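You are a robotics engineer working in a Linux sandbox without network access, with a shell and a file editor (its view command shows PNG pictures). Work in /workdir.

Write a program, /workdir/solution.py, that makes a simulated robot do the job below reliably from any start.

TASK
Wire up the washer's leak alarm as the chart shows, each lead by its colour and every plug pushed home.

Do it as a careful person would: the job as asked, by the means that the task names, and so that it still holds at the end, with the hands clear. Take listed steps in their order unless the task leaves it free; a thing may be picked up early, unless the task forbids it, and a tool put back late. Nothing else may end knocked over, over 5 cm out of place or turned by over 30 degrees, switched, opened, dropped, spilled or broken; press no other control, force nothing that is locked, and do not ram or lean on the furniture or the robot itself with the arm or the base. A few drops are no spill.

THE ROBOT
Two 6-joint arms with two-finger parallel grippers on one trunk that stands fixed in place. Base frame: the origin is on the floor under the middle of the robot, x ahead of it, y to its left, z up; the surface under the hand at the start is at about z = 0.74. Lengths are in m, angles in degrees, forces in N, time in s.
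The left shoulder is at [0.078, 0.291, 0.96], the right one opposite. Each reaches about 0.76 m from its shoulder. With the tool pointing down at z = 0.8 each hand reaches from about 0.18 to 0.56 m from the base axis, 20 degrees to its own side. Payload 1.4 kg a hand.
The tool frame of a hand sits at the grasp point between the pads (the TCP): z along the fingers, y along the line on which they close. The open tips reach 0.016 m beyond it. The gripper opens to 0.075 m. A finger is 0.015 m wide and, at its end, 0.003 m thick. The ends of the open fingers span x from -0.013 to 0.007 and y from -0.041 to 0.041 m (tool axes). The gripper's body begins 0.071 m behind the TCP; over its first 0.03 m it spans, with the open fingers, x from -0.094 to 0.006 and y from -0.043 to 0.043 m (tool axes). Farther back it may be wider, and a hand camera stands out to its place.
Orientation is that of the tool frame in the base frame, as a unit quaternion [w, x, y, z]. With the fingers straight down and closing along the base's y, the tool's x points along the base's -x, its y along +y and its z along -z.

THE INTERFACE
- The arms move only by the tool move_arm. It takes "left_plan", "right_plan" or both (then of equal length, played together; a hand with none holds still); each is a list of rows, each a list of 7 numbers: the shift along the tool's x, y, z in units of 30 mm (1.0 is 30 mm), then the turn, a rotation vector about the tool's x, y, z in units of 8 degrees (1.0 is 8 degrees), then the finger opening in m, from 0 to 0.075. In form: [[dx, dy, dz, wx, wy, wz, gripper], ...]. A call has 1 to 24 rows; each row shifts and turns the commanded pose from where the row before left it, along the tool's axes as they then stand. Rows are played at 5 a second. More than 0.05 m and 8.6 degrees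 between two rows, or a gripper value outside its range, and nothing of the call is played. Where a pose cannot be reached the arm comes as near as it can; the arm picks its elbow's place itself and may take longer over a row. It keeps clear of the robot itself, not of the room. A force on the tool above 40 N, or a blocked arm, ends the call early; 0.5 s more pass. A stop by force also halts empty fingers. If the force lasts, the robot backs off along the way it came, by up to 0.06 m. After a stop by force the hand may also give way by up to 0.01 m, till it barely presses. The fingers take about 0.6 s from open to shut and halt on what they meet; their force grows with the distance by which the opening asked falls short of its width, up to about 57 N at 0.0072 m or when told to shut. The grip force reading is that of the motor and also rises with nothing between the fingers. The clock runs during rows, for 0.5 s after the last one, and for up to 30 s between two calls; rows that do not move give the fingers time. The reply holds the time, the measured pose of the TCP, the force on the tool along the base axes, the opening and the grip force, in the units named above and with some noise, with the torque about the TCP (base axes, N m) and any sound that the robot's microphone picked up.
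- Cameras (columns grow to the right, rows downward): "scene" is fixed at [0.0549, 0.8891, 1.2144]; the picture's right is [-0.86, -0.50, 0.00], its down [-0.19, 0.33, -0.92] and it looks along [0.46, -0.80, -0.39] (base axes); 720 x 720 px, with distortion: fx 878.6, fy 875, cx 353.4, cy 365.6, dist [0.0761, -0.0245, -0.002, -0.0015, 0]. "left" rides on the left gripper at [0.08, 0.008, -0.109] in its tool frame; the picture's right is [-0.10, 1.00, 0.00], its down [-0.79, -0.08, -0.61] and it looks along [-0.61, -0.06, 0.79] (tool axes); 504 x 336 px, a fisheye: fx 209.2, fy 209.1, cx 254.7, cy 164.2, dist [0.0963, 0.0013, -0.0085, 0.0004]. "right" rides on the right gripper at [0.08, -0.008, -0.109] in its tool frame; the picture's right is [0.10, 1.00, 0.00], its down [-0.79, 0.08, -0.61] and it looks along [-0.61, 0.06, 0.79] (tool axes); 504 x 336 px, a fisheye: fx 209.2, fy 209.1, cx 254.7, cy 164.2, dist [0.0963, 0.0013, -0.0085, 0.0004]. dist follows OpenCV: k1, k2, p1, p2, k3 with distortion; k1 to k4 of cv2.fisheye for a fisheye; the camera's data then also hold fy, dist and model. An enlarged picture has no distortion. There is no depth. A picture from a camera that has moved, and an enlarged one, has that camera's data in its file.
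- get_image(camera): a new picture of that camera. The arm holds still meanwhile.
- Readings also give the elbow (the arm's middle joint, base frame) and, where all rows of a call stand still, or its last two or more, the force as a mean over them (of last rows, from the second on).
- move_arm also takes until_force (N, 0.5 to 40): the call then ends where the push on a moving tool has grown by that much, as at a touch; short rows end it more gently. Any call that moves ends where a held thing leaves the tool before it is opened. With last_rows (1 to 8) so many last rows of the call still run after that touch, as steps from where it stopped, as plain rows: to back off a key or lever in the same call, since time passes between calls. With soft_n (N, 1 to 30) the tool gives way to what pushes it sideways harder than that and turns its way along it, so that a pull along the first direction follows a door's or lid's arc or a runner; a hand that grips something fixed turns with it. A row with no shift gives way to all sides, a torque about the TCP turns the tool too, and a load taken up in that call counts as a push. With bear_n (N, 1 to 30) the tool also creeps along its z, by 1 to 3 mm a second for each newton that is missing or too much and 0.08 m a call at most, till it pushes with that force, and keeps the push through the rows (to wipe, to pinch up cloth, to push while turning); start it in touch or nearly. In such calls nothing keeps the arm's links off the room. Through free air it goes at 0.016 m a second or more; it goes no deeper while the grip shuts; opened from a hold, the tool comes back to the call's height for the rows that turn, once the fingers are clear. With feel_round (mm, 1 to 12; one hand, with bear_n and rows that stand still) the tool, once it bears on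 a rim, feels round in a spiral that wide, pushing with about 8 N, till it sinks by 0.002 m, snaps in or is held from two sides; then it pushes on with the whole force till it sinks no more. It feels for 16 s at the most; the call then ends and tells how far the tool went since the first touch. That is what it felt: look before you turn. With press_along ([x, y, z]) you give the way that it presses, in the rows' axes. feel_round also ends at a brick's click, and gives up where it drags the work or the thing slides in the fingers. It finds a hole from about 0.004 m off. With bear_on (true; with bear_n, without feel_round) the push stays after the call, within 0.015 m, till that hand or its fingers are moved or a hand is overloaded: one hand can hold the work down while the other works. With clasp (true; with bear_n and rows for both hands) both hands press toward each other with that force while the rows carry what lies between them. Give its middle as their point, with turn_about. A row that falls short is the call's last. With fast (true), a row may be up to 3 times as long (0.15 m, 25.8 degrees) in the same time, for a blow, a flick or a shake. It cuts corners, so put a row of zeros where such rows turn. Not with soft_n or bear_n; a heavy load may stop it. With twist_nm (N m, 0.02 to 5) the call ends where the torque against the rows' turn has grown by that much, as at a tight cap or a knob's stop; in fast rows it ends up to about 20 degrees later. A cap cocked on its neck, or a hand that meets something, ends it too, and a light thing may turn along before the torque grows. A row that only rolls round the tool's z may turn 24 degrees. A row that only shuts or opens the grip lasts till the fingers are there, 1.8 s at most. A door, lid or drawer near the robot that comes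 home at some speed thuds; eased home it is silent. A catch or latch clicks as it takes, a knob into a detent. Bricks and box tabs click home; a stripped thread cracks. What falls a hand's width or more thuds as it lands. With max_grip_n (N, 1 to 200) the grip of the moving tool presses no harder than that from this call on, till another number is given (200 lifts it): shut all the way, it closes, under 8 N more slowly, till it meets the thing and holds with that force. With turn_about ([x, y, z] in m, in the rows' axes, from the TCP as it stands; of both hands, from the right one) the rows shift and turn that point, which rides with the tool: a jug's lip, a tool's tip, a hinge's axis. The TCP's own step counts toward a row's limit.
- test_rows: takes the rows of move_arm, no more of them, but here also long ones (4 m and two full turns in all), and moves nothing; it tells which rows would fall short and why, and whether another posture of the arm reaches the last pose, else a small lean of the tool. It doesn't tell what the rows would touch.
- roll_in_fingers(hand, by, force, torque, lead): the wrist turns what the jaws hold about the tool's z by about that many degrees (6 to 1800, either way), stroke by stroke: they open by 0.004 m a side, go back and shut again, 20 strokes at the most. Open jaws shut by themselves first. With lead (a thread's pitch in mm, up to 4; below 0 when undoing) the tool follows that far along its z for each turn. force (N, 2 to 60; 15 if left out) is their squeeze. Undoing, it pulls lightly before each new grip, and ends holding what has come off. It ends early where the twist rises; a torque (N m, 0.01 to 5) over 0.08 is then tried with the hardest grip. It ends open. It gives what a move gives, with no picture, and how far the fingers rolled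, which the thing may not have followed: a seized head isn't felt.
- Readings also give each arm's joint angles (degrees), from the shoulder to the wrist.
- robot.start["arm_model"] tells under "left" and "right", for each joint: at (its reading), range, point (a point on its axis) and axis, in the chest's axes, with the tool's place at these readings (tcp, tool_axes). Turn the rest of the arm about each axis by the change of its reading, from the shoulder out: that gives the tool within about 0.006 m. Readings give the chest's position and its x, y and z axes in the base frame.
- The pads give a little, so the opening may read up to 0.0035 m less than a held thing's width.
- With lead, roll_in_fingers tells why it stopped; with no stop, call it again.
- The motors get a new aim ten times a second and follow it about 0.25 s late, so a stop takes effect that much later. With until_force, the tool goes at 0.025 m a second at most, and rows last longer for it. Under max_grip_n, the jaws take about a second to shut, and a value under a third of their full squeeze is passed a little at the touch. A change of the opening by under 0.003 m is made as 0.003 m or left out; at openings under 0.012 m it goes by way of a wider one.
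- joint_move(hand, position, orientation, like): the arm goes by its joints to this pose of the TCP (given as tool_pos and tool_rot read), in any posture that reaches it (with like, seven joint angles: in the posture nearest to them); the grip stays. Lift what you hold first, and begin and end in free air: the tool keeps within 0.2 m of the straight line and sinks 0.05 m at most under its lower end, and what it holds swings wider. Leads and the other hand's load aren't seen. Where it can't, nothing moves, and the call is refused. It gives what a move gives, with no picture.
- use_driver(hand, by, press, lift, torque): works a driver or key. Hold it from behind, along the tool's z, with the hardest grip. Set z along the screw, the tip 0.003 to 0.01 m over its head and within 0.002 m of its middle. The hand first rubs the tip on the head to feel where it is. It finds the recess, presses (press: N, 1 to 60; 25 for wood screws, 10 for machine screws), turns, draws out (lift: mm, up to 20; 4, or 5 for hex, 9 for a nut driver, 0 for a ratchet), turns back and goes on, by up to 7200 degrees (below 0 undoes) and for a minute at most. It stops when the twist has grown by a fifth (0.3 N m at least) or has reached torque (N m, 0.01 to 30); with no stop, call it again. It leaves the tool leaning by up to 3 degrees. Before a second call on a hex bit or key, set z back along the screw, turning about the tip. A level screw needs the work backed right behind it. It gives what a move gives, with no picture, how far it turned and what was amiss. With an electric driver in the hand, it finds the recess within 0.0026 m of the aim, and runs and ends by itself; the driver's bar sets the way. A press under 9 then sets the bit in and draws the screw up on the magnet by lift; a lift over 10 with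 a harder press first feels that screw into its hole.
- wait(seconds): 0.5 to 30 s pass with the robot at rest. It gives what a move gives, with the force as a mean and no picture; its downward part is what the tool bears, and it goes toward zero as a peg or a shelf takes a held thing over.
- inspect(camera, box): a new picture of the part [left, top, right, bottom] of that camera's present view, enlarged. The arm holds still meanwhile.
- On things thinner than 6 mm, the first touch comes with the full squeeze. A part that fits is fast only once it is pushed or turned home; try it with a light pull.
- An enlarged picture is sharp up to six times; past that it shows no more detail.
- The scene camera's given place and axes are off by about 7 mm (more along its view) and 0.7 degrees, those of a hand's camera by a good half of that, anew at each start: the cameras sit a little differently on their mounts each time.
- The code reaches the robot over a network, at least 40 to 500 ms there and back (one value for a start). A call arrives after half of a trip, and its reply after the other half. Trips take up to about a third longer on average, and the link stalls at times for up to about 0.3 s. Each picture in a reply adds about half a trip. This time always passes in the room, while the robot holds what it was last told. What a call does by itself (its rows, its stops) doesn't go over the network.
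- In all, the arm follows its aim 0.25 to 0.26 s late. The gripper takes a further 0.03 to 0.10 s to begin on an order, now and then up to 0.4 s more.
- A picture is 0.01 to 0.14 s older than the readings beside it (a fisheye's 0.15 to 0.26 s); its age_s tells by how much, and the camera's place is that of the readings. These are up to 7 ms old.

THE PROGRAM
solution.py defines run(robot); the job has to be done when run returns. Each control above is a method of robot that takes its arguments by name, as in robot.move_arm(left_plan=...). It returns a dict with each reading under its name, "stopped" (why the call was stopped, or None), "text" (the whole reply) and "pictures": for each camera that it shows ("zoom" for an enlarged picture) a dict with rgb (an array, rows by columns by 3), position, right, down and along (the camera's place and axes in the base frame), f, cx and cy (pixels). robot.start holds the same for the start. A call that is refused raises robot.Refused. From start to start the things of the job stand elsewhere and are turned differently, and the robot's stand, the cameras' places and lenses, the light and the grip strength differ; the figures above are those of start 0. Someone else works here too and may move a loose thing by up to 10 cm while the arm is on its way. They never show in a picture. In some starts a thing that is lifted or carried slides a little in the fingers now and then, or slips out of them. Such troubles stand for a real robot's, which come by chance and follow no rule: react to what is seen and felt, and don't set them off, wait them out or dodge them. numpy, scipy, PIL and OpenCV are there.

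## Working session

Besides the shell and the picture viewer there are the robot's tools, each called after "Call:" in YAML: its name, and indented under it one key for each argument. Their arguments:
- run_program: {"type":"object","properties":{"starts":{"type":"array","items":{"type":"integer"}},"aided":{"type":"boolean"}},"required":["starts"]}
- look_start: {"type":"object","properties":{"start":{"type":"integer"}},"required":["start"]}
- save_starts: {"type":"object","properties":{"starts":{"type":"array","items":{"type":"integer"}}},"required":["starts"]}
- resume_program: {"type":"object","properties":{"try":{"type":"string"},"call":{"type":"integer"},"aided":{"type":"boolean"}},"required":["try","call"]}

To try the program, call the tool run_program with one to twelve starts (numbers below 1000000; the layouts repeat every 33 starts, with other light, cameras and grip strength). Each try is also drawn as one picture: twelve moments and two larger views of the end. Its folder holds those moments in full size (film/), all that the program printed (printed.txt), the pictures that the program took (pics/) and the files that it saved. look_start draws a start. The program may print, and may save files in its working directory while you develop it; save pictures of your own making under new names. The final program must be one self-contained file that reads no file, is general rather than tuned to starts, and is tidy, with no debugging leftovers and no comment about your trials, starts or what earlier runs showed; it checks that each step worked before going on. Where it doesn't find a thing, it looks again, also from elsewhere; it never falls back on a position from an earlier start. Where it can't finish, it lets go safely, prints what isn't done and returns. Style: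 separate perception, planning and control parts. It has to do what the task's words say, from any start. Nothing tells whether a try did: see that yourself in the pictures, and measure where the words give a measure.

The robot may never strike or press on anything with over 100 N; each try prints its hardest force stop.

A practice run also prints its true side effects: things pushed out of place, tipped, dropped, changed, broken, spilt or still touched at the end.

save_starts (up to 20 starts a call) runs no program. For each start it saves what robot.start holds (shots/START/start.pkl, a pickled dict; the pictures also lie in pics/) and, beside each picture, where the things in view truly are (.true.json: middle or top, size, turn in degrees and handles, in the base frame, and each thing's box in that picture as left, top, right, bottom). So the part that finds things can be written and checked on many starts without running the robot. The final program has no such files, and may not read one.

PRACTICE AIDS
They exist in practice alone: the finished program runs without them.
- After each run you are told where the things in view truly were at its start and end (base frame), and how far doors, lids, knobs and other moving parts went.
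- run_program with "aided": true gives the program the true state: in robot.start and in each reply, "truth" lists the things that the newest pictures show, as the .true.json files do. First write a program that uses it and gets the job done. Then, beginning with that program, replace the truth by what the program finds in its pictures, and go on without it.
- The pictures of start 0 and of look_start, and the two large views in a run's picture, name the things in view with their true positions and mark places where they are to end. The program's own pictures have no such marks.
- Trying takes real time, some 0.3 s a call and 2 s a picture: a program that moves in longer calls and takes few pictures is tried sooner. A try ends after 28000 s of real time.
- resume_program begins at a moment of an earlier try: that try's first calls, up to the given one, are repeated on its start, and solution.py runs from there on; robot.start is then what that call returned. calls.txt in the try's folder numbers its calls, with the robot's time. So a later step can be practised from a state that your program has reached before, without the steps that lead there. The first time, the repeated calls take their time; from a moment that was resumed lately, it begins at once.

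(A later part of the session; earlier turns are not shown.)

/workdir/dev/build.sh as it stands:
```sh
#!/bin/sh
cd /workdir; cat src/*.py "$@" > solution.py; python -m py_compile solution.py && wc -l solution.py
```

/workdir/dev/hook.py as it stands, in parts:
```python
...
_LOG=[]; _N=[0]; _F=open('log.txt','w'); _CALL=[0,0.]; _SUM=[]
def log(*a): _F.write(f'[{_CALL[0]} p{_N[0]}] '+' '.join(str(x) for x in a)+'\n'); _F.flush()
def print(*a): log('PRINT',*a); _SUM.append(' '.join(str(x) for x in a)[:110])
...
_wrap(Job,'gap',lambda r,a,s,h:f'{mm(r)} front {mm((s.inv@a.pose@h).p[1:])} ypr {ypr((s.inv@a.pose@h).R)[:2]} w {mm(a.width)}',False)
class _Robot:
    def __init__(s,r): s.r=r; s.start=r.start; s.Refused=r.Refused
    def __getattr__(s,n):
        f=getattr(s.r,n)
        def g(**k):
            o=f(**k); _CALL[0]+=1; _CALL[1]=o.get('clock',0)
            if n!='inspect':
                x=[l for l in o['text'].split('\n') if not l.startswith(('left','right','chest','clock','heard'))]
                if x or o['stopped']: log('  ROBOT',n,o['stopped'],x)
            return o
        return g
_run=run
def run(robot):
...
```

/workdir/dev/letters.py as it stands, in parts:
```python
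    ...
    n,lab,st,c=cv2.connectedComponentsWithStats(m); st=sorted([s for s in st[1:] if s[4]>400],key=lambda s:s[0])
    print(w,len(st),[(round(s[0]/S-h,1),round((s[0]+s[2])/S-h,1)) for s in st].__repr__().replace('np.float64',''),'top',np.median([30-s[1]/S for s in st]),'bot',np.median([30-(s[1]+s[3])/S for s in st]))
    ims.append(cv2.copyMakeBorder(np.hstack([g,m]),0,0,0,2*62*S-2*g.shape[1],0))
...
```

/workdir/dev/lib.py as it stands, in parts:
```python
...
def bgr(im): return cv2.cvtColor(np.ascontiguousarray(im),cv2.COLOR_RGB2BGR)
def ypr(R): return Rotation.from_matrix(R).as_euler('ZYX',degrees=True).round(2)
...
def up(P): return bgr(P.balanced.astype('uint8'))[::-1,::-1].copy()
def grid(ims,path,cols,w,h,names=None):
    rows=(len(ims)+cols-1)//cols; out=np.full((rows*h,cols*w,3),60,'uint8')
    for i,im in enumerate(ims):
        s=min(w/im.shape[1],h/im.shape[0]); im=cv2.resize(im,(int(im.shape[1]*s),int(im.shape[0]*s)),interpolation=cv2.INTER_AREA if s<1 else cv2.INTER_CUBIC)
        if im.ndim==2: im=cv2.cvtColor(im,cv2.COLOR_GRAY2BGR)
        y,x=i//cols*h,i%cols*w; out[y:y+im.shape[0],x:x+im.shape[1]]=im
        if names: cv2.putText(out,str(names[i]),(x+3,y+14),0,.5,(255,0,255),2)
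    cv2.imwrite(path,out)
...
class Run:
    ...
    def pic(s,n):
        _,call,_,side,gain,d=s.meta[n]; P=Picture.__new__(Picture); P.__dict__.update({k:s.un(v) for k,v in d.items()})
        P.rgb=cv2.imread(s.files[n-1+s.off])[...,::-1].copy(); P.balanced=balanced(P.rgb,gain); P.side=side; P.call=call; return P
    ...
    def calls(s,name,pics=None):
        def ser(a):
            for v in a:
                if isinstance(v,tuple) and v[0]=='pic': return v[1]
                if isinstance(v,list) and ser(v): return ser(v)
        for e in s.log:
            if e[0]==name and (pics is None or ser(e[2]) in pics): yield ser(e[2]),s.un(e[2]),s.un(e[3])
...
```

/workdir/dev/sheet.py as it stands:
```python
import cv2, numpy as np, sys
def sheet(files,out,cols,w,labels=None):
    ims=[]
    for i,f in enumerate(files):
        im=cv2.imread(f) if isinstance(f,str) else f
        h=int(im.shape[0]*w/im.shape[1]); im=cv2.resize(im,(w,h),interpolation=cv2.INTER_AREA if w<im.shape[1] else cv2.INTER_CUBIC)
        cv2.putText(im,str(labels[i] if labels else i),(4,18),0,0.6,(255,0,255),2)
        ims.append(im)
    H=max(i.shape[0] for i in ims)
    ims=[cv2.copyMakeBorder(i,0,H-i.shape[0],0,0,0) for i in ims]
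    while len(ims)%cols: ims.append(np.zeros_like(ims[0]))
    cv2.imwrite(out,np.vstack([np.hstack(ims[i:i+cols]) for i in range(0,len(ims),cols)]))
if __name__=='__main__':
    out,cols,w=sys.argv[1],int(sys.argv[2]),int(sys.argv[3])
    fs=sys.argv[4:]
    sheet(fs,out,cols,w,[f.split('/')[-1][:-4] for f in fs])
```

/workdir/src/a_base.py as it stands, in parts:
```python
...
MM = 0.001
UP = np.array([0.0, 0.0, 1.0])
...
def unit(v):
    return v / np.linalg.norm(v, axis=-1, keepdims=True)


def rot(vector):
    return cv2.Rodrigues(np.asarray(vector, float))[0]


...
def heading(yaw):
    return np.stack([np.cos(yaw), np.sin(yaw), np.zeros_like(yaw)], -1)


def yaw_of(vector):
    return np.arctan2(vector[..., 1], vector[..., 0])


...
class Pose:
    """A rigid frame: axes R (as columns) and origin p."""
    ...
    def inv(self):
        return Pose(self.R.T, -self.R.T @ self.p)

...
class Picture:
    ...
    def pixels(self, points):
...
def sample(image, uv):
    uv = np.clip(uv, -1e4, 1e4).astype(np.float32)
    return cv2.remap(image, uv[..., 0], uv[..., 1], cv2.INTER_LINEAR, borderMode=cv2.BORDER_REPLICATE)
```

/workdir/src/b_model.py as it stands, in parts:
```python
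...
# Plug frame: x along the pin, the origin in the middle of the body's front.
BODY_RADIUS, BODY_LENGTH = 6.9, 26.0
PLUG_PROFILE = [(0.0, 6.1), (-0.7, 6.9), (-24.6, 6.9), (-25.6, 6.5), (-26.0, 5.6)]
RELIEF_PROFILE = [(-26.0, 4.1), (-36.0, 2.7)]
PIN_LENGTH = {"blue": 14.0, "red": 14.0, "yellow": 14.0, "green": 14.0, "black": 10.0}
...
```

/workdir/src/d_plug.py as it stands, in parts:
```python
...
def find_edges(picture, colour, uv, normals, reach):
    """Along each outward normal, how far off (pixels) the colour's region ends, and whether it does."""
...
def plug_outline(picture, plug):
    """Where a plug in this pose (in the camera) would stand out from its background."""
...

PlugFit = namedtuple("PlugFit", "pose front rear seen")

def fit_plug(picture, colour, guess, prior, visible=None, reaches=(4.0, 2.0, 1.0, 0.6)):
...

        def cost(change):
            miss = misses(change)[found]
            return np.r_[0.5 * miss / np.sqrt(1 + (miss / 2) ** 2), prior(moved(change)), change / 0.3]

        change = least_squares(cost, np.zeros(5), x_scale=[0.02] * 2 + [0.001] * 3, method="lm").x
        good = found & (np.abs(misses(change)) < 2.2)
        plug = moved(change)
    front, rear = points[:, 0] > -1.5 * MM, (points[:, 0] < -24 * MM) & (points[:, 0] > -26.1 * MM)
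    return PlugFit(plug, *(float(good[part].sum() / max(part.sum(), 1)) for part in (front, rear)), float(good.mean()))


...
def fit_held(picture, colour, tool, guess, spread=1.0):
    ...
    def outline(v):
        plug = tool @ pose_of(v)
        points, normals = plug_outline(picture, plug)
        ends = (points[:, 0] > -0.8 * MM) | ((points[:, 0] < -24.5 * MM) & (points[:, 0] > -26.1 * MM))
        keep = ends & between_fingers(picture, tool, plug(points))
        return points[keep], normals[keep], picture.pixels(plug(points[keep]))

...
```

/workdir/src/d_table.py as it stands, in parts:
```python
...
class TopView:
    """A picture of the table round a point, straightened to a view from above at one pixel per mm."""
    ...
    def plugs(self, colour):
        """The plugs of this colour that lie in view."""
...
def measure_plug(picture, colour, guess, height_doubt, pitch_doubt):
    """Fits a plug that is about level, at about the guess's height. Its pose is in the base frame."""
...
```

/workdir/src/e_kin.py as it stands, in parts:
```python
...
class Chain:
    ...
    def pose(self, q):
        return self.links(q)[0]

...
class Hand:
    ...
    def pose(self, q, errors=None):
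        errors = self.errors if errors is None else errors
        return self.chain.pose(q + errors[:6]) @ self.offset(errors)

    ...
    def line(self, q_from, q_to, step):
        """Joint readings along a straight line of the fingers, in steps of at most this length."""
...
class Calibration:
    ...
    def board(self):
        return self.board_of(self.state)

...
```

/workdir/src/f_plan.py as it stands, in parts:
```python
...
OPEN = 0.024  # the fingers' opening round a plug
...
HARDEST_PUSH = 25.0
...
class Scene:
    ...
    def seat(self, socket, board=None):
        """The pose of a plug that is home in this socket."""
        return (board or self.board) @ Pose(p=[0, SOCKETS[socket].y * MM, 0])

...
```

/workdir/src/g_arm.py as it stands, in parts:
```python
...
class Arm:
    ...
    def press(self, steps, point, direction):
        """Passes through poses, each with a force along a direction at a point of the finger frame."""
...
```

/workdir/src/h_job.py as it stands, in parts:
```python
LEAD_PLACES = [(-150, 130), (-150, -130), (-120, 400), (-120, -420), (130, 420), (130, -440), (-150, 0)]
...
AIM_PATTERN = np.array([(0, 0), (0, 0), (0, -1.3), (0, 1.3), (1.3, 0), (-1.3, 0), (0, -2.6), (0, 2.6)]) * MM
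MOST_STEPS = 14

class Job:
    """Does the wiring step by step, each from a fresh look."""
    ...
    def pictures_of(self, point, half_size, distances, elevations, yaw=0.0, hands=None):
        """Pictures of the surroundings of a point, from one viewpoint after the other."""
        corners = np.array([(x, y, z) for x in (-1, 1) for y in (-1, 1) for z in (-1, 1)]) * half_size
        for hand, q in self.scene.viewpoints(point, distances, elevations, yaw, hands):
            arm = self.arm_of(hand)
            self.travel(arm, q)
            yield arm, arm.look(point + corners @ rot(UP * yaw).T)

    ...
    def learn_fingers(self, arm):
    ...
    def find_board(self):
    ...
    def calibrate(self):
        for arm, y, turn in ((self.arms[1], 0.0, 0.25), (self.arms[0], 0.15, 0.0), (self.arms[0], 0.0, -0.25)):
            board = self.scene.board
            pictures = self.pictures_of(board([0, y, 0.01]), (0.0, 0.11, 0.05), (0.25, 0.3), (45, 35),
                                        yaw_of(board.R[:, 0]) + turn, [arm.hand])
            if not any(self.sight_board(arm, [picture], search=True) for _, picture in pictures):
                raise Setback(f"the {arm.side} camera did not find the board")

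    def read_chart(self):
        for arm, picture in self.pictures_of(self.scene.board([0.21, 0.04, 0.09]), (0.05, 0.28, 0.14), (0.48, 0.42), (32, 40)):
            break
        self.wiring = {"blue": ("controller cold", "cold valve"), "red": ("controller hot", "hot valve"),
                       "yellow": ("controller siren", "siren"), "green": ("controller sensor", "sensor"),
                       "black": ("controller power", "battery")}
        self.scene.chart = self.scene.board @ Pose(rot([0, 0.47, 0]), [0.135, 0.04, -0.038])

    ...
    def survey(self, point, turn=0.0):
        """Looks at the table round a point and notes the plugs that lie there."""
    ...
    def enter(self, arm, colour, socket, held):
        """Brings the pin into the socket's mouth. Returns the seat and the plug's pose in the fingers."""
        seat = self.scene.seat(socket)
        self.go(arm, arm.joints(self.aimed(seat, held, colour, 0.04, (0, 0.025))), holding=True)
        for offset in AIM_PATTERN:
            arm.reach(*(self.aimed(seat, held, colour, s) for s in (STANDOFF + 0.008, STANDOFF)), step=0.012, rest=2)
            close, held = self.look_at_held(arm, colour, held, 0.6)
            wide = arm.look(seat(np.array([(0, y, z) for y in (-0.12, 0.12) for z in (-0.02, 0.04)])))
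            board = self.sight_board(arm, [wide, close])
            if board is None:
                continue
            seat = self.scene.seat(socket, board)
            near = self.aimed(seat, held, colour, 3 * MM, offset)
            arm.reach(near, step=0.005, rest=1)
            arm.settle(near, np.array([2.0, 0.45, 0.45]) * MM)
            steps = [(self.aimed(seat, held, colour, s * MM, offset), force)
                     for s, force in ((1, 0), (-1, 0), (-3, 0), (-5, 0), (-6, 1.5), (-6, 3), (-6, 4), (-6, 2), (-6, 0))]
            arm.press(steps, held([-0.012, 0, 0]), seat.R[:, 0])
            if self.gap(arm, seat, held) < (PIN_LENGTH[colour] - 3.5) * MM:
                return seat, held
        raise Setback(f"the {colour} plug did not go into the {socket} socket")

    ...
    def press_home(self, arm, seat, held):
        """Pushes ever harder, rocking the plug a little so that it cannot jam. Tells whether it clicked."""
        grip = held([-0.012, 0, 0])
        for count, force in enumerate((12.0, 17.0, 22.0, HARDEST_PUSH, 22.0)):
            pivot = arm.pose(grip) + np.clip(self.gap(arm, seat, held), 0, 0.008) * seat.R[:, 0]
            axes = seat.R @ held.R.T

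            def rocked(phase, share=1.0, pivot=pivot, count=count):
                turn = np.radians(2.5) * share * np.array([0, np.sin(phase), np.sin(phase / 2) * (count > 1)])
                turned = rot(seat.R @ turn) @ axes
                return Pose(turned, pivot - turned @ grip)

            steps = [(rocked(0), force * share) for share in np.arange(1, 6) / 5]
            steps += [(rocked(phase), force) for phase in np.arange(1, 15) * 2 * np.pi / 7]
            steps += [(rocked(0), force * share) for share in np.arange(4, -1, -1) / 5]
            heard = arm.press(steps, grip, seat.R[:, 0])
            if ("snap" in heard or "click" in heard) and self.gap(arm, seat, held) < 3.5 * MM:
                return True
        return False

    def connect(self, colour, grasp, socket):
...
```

```bash
cd /workdir && cat > dev/x_shape.py <<'E'


def work(self):
    for arm in self.arms:
        self.learn_fingers(arm); arm.opening=OPEN
    self.find_board(); self.calibrate(); self.read_chart()
    for x,y in LEAD_PLACES[:4]: self.survey(self.scene.board([x*MM,y*MM,0]))
    for c in self.wiring:
        for p in self.plugs(c)[:1]:
            for el,turn in ((88,0),(45,0),(45,1.3)):
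                for arm,P in self.pictures_of(p.middle,(.03,.03,0),(.16,),(el,el-6,el-12),p.yaw+turn*np.sign(-p.middle[1]+.0001)):
                    _LOG.append(('shape',0,[c,P.serial,p.middle,p.yaw],None)); break
    for y in (.15,0,-.2):
        for arm,P in self.pictures_of(self.scene.board([0,y,0]),(.0,.1,.02),(.2,.23),(33,38,42),0): break
Job.work=work
E
sed -i "s/if not l.startswith(('left','right','chest','clock','heard'))/if not l.startswith(('left','right','chest','clock','heard','stop'))/; s/log('  ROBOT',n,o\['stopped'\],x)/log('  ROBOT',n,(o['stopped'] or '')[:90],x)/" dev/hook.py
dev/build.sh dev/hook.py dev/x_shape.py
```

```text
1755 solution.py
```

Call:
run_program:
  starts: [2]

```text
start 2: the program ran to its end; ended at 123 s after 58 calls; force stops 0; side effects: none; picture: runs/024_start2/film.png
truly, at the start (base frame, m): blue lead middle [0.359, 0.264, 0.743]; blue plug middle [0.473, 0.305, 0.747], turned -93.0 degrees; blue plug middle [0.469, 0.213, 0.747], turned -93.0 degrees; red lead middle [0.498, 0.446, 0.743]; red plug middle [0.565, 0.546, 0.747], turned -56.0 degrees; red plug middle [0.616, 0.47, 0.747], turned -56.0 degrees; yellow lead middle [0.301, -0.067, 0.743]; yellow plug middle [0.418, -0.037, 0.747], turned -98.0 degrees; yellow plug middle [0.406, -0.128, 0.747], turned -98.0 degrees; green lead middle [0.349, 0.103, 0.743]; green plug middle [0.458, 0.154, 0.747], turned -87.0 degrees; green plug middle [0.463, 0.063, 0.747], turned -87.0 degrees; black lead middle [0.393, -0.4, 0.743]; black plug middle [0.464, -0.304, 0.747], turned -59.0 degrees; black plug middle [0.511, -0.383, 0.747], turned -59.0 degrees
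truly, at the end (base frame, m): blue lead middle [0.359, 0.264, 0.743]; blue plug middle [0.473, 0.305, 0.747], turned -93.0 degrees; blue plug middle [0.469, 0.213, 0.747], turned -93.0 degrees; red lead middle [0.498, 0.446, 0.743]; red plug middle [0.565, 0.546, 0.747], turned -56.0 degrees; red plug middle [0.616, 0.47, 0.747], turned -56.0 degrees; yellow lead middle [0.301, -0.067, 0.743]; yellow plug middle [0.418, -0.037, 0.747], turned -98.0 degrees; yellow plug middle [0.406, -0.128, 0.747], turned -98.0 degrees; green lead middle [0.349, 0.103, 0.743]; green plug middle [0.458, 0.154, 0.747], turned -87.0 degrees; green plug middle [0.463, 0.063, 0.747], turned -87.0 degrees; black lead middle [0.393, -0.4, 0.743]; black plug middle [0.464, -0.304, 0.747], turned -59.0 degrees; black plug middle [0.511, -0.383, 0.747], turned -59.0 degrees
home 0 |
```

```bash
cd /workdir && cat > dev/t15.py <<'E'
from lib import *
R=Run('024_start2'); ims=[];names=[]
for e in R.log:
    if e[0]!='shape': continue
    c,n,m,yaw=e[2]; P=R.pic(n); V=TopView(P,m,.06,[]); p=max(V.plugs(c),key=lambda p:p.score-10*np.linalg.norm(p.middle-m))
    g=Pose(rot(UP*p.yaw),p.middle+.013*heading(p.yaw)); f=measure_plug(P,c,g,.0025,.07)
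    print(c,n,f.pose.p,ypr(f.pose.R),round(f.seen,2))
    if len(ims)//2*0==0:
        pl=P.pose.inv@f.pose; sight=unit(f.pose.inv(P.pose.p)); side=unit(np.cross(sight,[1,0,0]))
        xs=np.arange(-42,20,.1); ys=np.arange(-10,10,.1)
        G=(xs[None,:,None]*np.array([1,0,0])+ys[:,None,None]*side)*MM
        im=bgr(sample(P.rgb,P.pixels(pl(G))))
        for x in(-36,-26,0,10,14): cv2.line(im,(int((x+42)*10),0),(int((x+42)*10),25),(255,0,255),1)
        ims.append(im); names.append(f'{c} {n}')
grid(ims,'view/a.png',3,620,200,names)
n=max(R.meta); grid([up(R.pic(k)) for k in (8,n-2,n-1,n)],'view/b.png',4,504,504)
E
python dev/t15.py
```

```text
blue 13 [0.47   0.3083 0.7462] [-2.39 -2.85  0.04] 1.0
red 14 [0.6243 0.4866 0.7544] [31.49  0.51 -0.  ] 0.98
yellow 15 [ 0.4017 -0.1279  0.748 ] [-7.61 -1.87  0.03] 1.0
yellow 16 [ 0.4088 -0.132   0.7477] [-4.95  0.77  0.01] 1.0
green 17 [0.4592 0.1585 0.7451] [ 2.89 -5.07  0.01] 1.0
green 18 [0.4588 0.1625 0.7466] [1.72 1.71 0.01] 0.96
black 19 [ 0.5302 -0.3817  0.7498] [31.99 -0.19 -0.  ] 0.94
black 20 [ 0.5111 -0.3859  0.7434] [31.11 -2.96 -0.  ] 1.0
```

View /workdir/view/a.png

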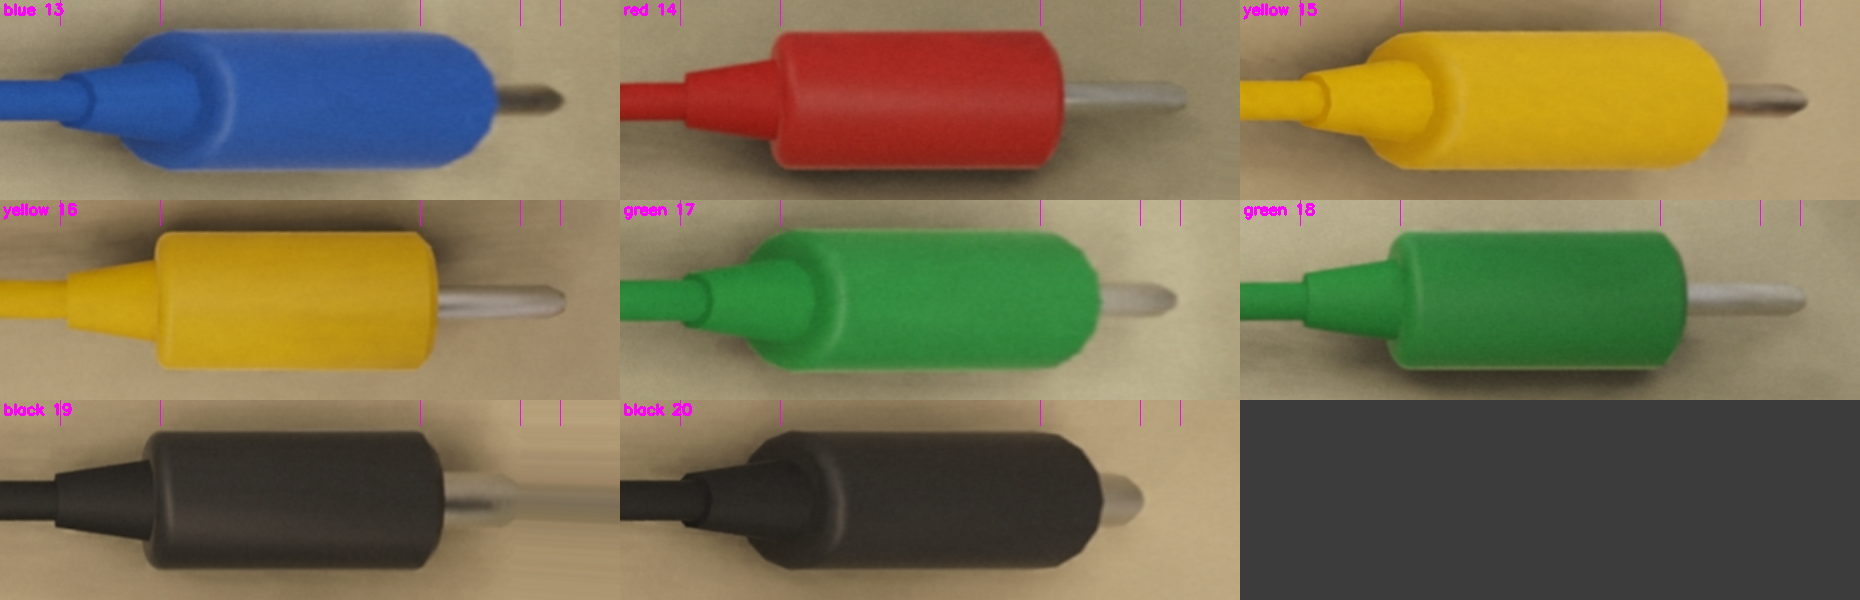

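View /workdir/view/b.png

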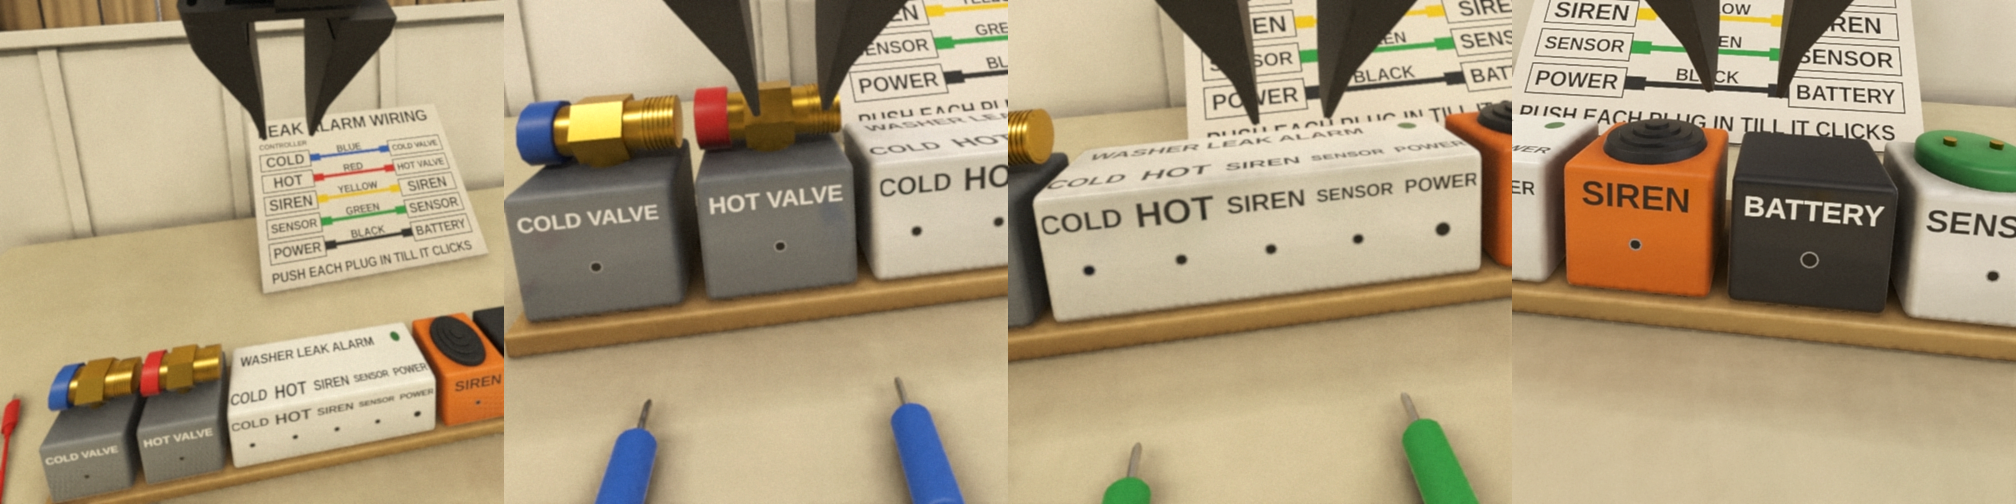

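```bash
cd /workdir && cat > dev/t16.py <<'E'
from lib import *
import lib
data=[]
for run,ns in (('023_start0',(11,30,65,79,91)),('023_start2',(11,19,21))):
    R=Run(run)
    for n,a,r in R.calls('measure_plug',ns): data.append((run[-1],n,a[1],a[0],r['pose']))
R=Run('024_start2')
for e in R.log:
    if e[0]!='shape': continue
    c,n,m,yaw=e[2]; P=R.pic(n); V=TopView(P,m,.06,[]); p=max(V.plugs(c),key=lambda p:p.score-10*np.linalg.norm(p.middle-m))
    data.append(('s',n,c,P,measure_plug(P,c,Pose(rot(UP*p.yaw),p.middle+.013*heading(p.yaw)),.0025,.07).pose))
for s,n,c,P,pose in data:
    plug=P.pose.inv@pose
    pts,nor=plug_outline(P,plug); uv=P.pixels(plug(pts)); per=P.focal[0]*MM/plug.p[2]
    off,found=find_edges(P,c,uv,nor,.8*per); tgt=uv+off[:,None]*nor
    yaw=yaw_of(pose.R[:,0]); body=pts[:,0]>-.0261
    def res(v):
        q=pts.copy(); q[:,0]*=1+v[4]/26*body; q[~body,0]-=v[4]*MM
        T=P.pose.inv@Pose(rot(UP*(yaw+v[3]*.01)),pose.p+v[:3]*MM)
        return ((P.pixels(T(q))-tgt)*nor).sum(1)[found]/per
    f=least_squares(res,np.zeros(5),loss='soft_l1',f_scale=.1)
    el=np.degrees(np.arcsin(unit(P.pose.p-pose.p)[2])); r=res(f.x); 
    x=pts[found,0]/MM
    print(s,n,c,'el',round(el),'pitch',ypr(pose.R)[1],'dL',f.x[4].round(2),'z',((pose.p[2]-.747)/MM+f.x[2]).round(1),'rms',r.std().round(3),'front/side/rear/relief',[r[m].mean().round(2) for m in(x>-.8,(x<-.8)&(x>-24),(x<-24)&(x>-26.01),x<-26.01)])
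E
python dev/t16.py 2>&1 | sed 's/np.float64//g'
```

```text
0 11 yellow el 40 pitch -0.86 dL 0.45 z 0.5 rms 0.061 front/side/rear/relief [(0.02), (-0.01), (-0.01), (0.08)]
0 30 green el 40 pitch -5.89 dL 2.24 z -2.2 rms 0.06 front/side/rear/relief [(-0.02), (0.02), (-0.01), (-0.01)]
0 65 blue el 37 pitch -2.32 dL 1.16 z -2.5 rms 0.043 front/side/rear/relief [(-0.0), (-0.0), (-0.0), (0.03)]
0 79 blue el 37 pitch -2.16 dL 1.15 z -2.1 rms 0.059 front/side/rear/relief [(-0.0), (0.01), (-0.01), (0.03)]
0 91 yellow el 35 pitch -1.72 dL 0.63 z 5.0 rms 0.046 front/side/rear/relief [(0.01), (-0.0), (-0.01), (0.04)]
2 11 green el 38 pitch -4.86 dL 2.2 z -3.8 rms 0.064 front/side/rear/relief [(-0.02), (0.01), (-0.02), (0.03)]
2 19 green el 50 pitch -2.88 dL 1.9 z -5.4 rms 0.059 front/side/rear/relief [(-0.02), (0.01), (0.0), (-0.01)]
2 21 green el 39 pitch -4.13 dL 1.71 z -3.4 rms 0.059 front/side/rear/relief [(-0.01), (0.01), (0.0), (-0.02)]
s 13 blue el 39 pitch -2.85 dL 1.28 z -2.0 rms 0.046 front/side/rear/relief [(-0.0), (0.0), (-0.03), (0.03)]
s 14 red el 40 pitch 0.51 dL 0.55 z 7.2 rms 0.06 front/side/rear/relief [(0.01), (-0.01), (-0.01), (0.05)]
s 15 yellow el 42 pitch -1.87 dL 0.67 z 0.4 rms 0.047 front/side/rear/relief [(0.0), (-0.0), (-0.01), (0.04)]
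s 16 yellow el 41 pitch 0.77 dL 0.51 z 0.2 rms 0.055 front/side/rear/relief [(0.01), (-0.01), (-0.0), (0.05)]
s 17 green el 43 pitch -5.07 dL 1.83 z -3.9 rms 0.061 front/side/rear/relief [(-0.02), (0.01), (-0.04), (0.02)]
s 18 green el 43 pitch 1.71 dL 0.81 z -0.9 rms 0.095 front/side/rear/relief [(0.05), (-0.0), (-0.02), (0.06)]
s 19 black el 69 pitch -0.19 dL 1.06 z 2.1 rms 0.059 front/side/rear/relief [(-0.0), (-0.0), (0.05), (0.0)]
s 20 black el 44 pitch -2.96 dL 1.15 z -5.0 rms 0.045 front/side/rear/relief [(-0.01), (0.0), (-0.05), (0.05)]
```

```bash
cd /workdir && python - <<'E'
s=open('src/b_model.py').read()
s=s.replace('''BODY_RADIUS, BODY_LENGTH = 6.9, 26.0
PLUG_PROFILE = [(0.0, 6.1), (-0.7, 6.9), (-24.6, 6.9), (-25.6, 6.5), (-26.0, 5.6)]
RELIEF_PROFILE = [(-26.0, 4.1), (-36.0, 2.7)]''','''BODY_RADIUS, BODY_LENGTH = 6.9, 27.0
PLUG_PROFILE = [(0.0, 6.1), (-0.7, 6.9), (-25.6, 6.9), (-26.6, 6.5), (-27.0, 5.6)]
RELIEF_PROFILE = [(-27.0, 4.1), (-36.0, 2.7)]''')
open('src/b_model.py','w').write(s)
s=open('src/d_plug.py').read()
s=s.replace('''    front, rear = points[:, 0] > -1.5 * MM, (points[:, 0] < -24 * MM) & (points[:, 0] > -26.1 * MM)
    return PlugFit(plug, *(float(good[part].sum() / max(part.sum(), 1)) for part in (front, rear)), float(good.mean()))''','''    return PlugFit(plug, *(float(good[end].sum() / max(end.sum(), 1)) for end in body_ends(points)), float(good.mean()))''')
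s=s.replace('''PlugFit = namedtuple(''','''def body_ends(points):
    """Which points of a plug's outline belong to the front and to the rear end of its body."""
    behind = -points[:, 0] / MM
    return behind < 0.8, (behind > BODY_LENGTH - 1.5) & (behind < BODY_LENGTH + 0.1)


PlugFit = namedtuple(''')
s=s.replace('''        ends = (points[:, 0] > -0.8 * MM) | ((points[:, 0] < -24.5 * MM) & (points[:, 0] > -26.1 * MM))
        keep = ends & between''','''        keep = np.logical_or(*body_ends(points)) & between''')
open('src/d_plug.py','w').write(s)
s=open('dev/hook.py').read()
s=s.replace("class _Robot:",'''class _P(pickle.Pickler):
    def persistent_id(s,o):
        if isinstance(o,type) and G.get(o.__name__) is o and o.__module__==Job.__module__: return 'C'+o.__name__
        if isinstance(o,_Robot): return 'R'
        if isinstance(o,TopView): return 'N'
def snapshot(tag,*a):
    with open(f'state{_CALL[0]}{tag}.pkl','wb') as f: _P(f).dump((JOB,a))
def restore(path,robot):
    global JOB
    class U(pickle.Unpickler):
        def persistent_load(s,i): return G[i[1:]] if i[0]=='C' else robot if i=='R' else None
    JOB,a=U(open(path,'rb')).load(); JOB.scene.views=[]; JOB.fresh=[]; return JOB,a
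def _snap(name):
    f=getattr(Job,name)
    def g(s,*a): snapshot(name,*a); return f(s,*a)
    setattr(Job,name,g)
for _n in('press_home','step','enter'): _snap(_n)
class _Robot:''')
s=s.replace('''            if n!='inspect':''','''            if n=='inspect' and o.get('truth') and _TRUTH[0]:
                T=o['truth']; T=T['things'] if isinstance(T,dict) else T
                T=[t for t in T if t['name']==_TRUTH[0]+' plug']
                if T: t=max(T,key=lambda t:t['centre'][2]-abs(t['centre'][1]-_TRUTH[1])); log('   TRUE',t['centre'],'yaw',t['yaw']+90,'tilt',t['tilt'],t['foot_top_z'])
                _TRUTH[0]=None
            if n!='inspect':''')
s=s.replace("_run=run",'''_TRUTH=[None,0]
_lah=Job.look_at_held
def _l2(s,arm,c,*a): _TRUTH[:]=c,arm.pose.p[1]; r=_lah(s,arm,c,*a); log('   est pitch',ypr((arm.pose@r[1]).R)[:2]); return r
Job.look_at_held=_l2
_run=run''')
open('dev/hook.py','w').write(s)
s=open('src/h_job.py').read()
s=s.replace("(PIN_LENGTH[colour] - 3.5) * MM","(PIN_LENGTH[colour] - 2.3) * MM").replace("MOST_STEPS = 14","MOST_STEPS = 6")
s=s.replace("((1, 0), (-1, 0), (-3, 0), (-5, 0), (-6, 1.5), (-6, 3), (-6, 4), (-6, 2), (-6, 0))","((1, 0), (-1, 0), (-3, 0), (-5, 0), (-6, 2), (-6, 4), (-6, 5), (-6, 5), (-6, 2), (-6, 0))")
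s=s.replace('''            heard = arm.press(steps, grip, seat.R[:, 0])
''','''            try:
                heard = arm.press(steps, grip, seat.R[:, 0])
            except Setback as stop:
                heard = str(stop)
''').replace("(12.0, 17.0, 22.0, HARDEST_PUSH, 22.0)","(12.0, 17.0, 20.0, 20.0, 20.0)")
open('src/h_job.py','w').write(s)
E
dev/build.sh dev/hook.py
```

```text
1773 solution.py
```

Call:
run_program:
  starts: [0,1,2,3]
  aided: true

```text
start 0: the program ran to its end; ended at 399 s after 176 calls; force stops 0; side effects: none; picture: runs/025_start0/film.png
truly, at the start (base frame, m): blue lead middle [0.24, 0.174, 0.743]; blue plug middle [0.358, 0.201, 0.747], turned -99.0 degrees; blue plug middle [0.343, 0.111, 0.747], turned -99.0 degrees; red lead middle [0.402, 0.45, 0.743]; red plug middle [0.523, 0.459, 0.747], turned -108.0 degrees; red plug middle [0.494, 0.372, 0.747], turned -108.0 degrees; yellow lead middle [0.26, -0.032, 0.744]; yellow plug middle [0.369, 0.02, 0.747], turned -83.0 degrees; yellow plug middle [0.374, -0.065, 0.747], turned -85.0 degrees; green lead middle [0.307, 0.041, 0.743]; green plug middle [0.433, 0.065, 0.747], turned -103.0 degrees; green plug middle [0.398, -0.027, 0.747], turned -96.0 degrees; black lead middle [0.562, -0.363, 0.743]; black plug middle [0.661, -0.297, 0.747], turned -79.0 degrees; black plug middle [0.678, -0.388, 0.747], turned -79.0 degrees
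truly, at the end (base frame, m): blue lead middle [0.24, 0.174, 0.743]; blue plug middle [0.358, 0.201, 0.747], turned -99.0 degrees; blue plug middle [0.343, 0.111, 0.747], turned -99.0 degrees; red lead middle [0.402, 0.45, 0.743]; red plug middle [0.523, 0.459, 0.747], turned -108.0 degrees; red plug middle [0.494, 0.372, 0.747], turned -108.0 degrees; yellow lead middle [0.367, -0.019, 0.757]; yellow plug middle [0.474, 0.056, 0.778], turned -90.0 degrees; yellow plug middle [0.474, -0.087, 0.778], turned -90.0 degrees; green lead middle [0.363, -0.145, 0.754]; green plug middle [0.445, -0.007, 0.748], turned -54.0 degrees; green plug middle [0.472, -0.243, 0.778], turned -91.0 degrees; black lead middle [0.562, -0.363, 0.743]; black plug middle [0.661, -0.297, 0.747], turned -79.0 degrees; black plug middle [0.678, -0.388, 0.747], turned -79.0 degrees
home 3 | again sensor

start 1: the program ran to its end; ended at 357 s after 196 calls; force stops 1, the hardest at 40 N; side effects: none; picture: runs/025_start1/film.png
truly, at the start (base frame, m): blue lead middle [0.256, 0.118, 0.743]; blue plug middle [0.347, 0.198, 0.747], turned -72.0 degrees; blue plug middle [0.377, 0.11, 0.747], turned -72.0 degrees; red lead middle [0.333, 0.414, 0.743]; red plug middle [0.431, 0.485, 0.747], turned -77.0 degrees; red plug middle [0.452, 0.395, 0.747], turned -77.0 degrees; yellow lead middle [0.264, -0.163, 0.743]; yellow plug middle [0.354, -0.083, 0.747], turned -71.0 degrees; yellow plug middle [0.385, -0.17, 0.747], turned -71.0 degrees; green lead middle [0.299, -0.014, 0.743]; green plug middle [0.397, 0.057, 0.747], turned -77.0 degrees; green plug middle [0.418, -0.033, 0.747], turned -77.0 degrees; black lead middle [0.592, -0.279, 0.747]; black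 plug middle [0.703, -0.215, 0.747], turned -106.0 degrees; black plug middle [0.679, -0.304, 0.747], turned -106.0 degrees
truly, at the end (base frame, m): blue lead middle [0.366, 0.21, 0.759]; blue plug middle [0.474, 0.282, 0.778], turned -90.0 degrees; blue plug middle [0.473, 0.136, 0.778], turned -90.0 degrees; red lead middle [0.333, 0.414, 0.743]; red plug middle [0.431, 0.485, 0.747], turned -77.0 degrees; red plug middle [0.452, 0.395, 0.747], turned -77.0 degrees; yellow lead middle [0.277, -0.174, 0.743]; yellow plug middle [0.357, -0.081, 0.747], turned -65.0 degrees; yellow plug middle [0.395, -0.163, 0.747], turned -60.0 degrees; green lead middle [0.297, -0.077, 0.748]; green plug middle [0.297, -0.194, 0.747], turned 169.0 degrees; green plug middle [0.388, -0.086, 0.749], turned -82.0 degrees; black lead middle [0.592, -0.279, 0.747]; black plug middle [0.703, -0.215, 0.747], turned -106.0 degrees; black plug middle [0.679, -0.304, 0.747], turned -106.0 degrees
home 2 | again cold valve | Trying again: stopped in row 2 (right hand): the force on the tool passed its limit at 40 N (the readings are  | shift black | Trying again: the right arm did not get where it was sent | Trying again: the yellow plug did not go into the siren socket

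start 2: the program ran to its end; ended at 305 s after 143 calls; force stops 5, the hardest at 40 N; side effects: none; picture: runs/025_start2/film.png
truly, at the start (base frame, m): blue lead middle [0.359, 0.264, 0.743]; blue plug middle [0.473, 0.305, 0.747], turned -93.0 degrees; blue plug middle [0.469, 0.213, 0.747], turned -93.0 degrees; red lead middle [0.498, 0.446, 0.743]; red plug middle [0.565, 0.546, 0.747], turned -56.0 degrees; red plug middle [0.616, 0.47, 0.747], turned -56.0 degrees; yellow lead middle [0.301, -0.067, 0.743]; yellow plug middle [0.418, -0.037, 0.747], turned -98.0 degrees; yellow plug middle [0.406, -0.128, 0.747], turned -98.0 degrees; green lead middle [0.349, 0.103, 0.743]; green plug middle [0.458, 0.154, 0.747], turned -87.0 degrees; green plug middle [0.463, 0.063, 0.747], turned -87.0 degrees; black lead middle [0.393, -0.4, 0.743]; black plug middle [0.464, -0.304, 0.747], turned -59.0 degrees; black plug middle [0.511, -0.383, 0.747], turned -59.0 degrees
truly, at the end (base frame, m): blue lead middle [0.359, 0.264, 0.743]; blue plug middle [0.473, 0.305, 0.747], turned -93.0 degrees; blue plug middle [0.469, 0.213, 0.747], turned -93.0 degrees; red lead middle [0.498, 0.446, 0.743]; red plug middle [0.565, 0.546, 0.747], turned -56.0 degrees; red plug middle [0.616, 0.47, 0.747], turned -56.0 degrees; yellow lead middle [0.301, -0.067, 0.743]; yellow plug middle [0.418, -0.037, 0.747], turned -97.0 degrees; yellow plug middle [0.406, -0.128, 0.747], turned -98.0 degrees; green lead middle [0.437, -0.061, 0.771]; green plug middle [0.521, -0.193, 0.778], turned -90.0 degrees; green plug middle [0.524, 0.066, 0.778], turned -89.0 degrees; black lead middle [0.393, -0.4, 0.743]; black plug middle [0.464, -0.304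, 0.747], turned -59.0 degrees; black plug middle [0.511, -0.383, 0.747], turned -59.0 degrees
home 1 | again controller sensor | shift green | again sensor | again sensor

start 3: the program ran to its end; ended at 306 s after 160 calls; force stops 1, the hardest at 40 N; side effects: none; picture: runs/025_start3/film.png
truly, at the start (base frame, m): blue lead middle [0.285, 0.028, 0.743]; blue plug middle [0.378, 0.106, 0.747], turned -72.0 degrees; blue plug middle [0.406, 0.019, 0.747], turned -72.0 degrees; red lead middle [0.371, 0.402, 0.743]; red plug middle [0.491, 0.422, 0.747], turned -103.0 degrees; red plug middle [0.47, 0.333, 0.747], turned -103.0 degrees; yellow lead middle [0.352, -0.142, 0.743]; yellow plug middle [0.459, -0.086, 0.747], turned -85.0 degrees; yellow plug middle [0.468, -0.177, 0.747], turned -85.0 degrees; green lead middle [0.356, 0.09, 0.744]; green plug middle [0.443, 0.174, 0.747], turned -69.0 degrees; green plug middle [0.477, 0.088, 0.747], turned -69.0 degrees; black lead middle [0.637, -0.434, 0.743]; black plug middle [0.703, -0.334, 0.747], turned -56.0 degrees; black plug middle [0.754, -0.411, 0.747], turned -56.0 degrees
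truly, at the end (base frame, m): blue lead middle [0.378, 0.172, 0.744]; blue plug middle [0.506, 0.28, 0.747], turned -65.0 degrees; blue plug middle [0.421, 0.014, 0.748], turned -142.0 degrees; red lead middle [0.371, 0.402, 0.743]; red plug middle [0.491, 0.422, 0.747], turned -103.0 degrees; red plug middle [0.47, 0.333, 0.747], turned -103.0 degrees; yellow lead middle [0.435, -0.014, 0.758]; yellow plug middle [0.524, -0.087, 0.778], turned -91.0 degrees; yellow plug middle [0.524, 0.056, 0.778], turned -89.0 degrees; green lead middle [0.408, -0.112, 0.755]; green plug middle [0.415, 0.082, 0.747], turned -15.0 degrees; green plug middle [0.521, -0.243, 0.779], turned -90.0 degrees; black lead middle [0.637, -0.434, 0.743]; black plug middle [0.703, -0.334, 0.747], turned -56.0 degrees; black plug middle [0.754, -0.411, 0.747], turned -56.0 degrees
home 2 | again controller siren | shift black | Trying again: the black lead is not where it was seen
```

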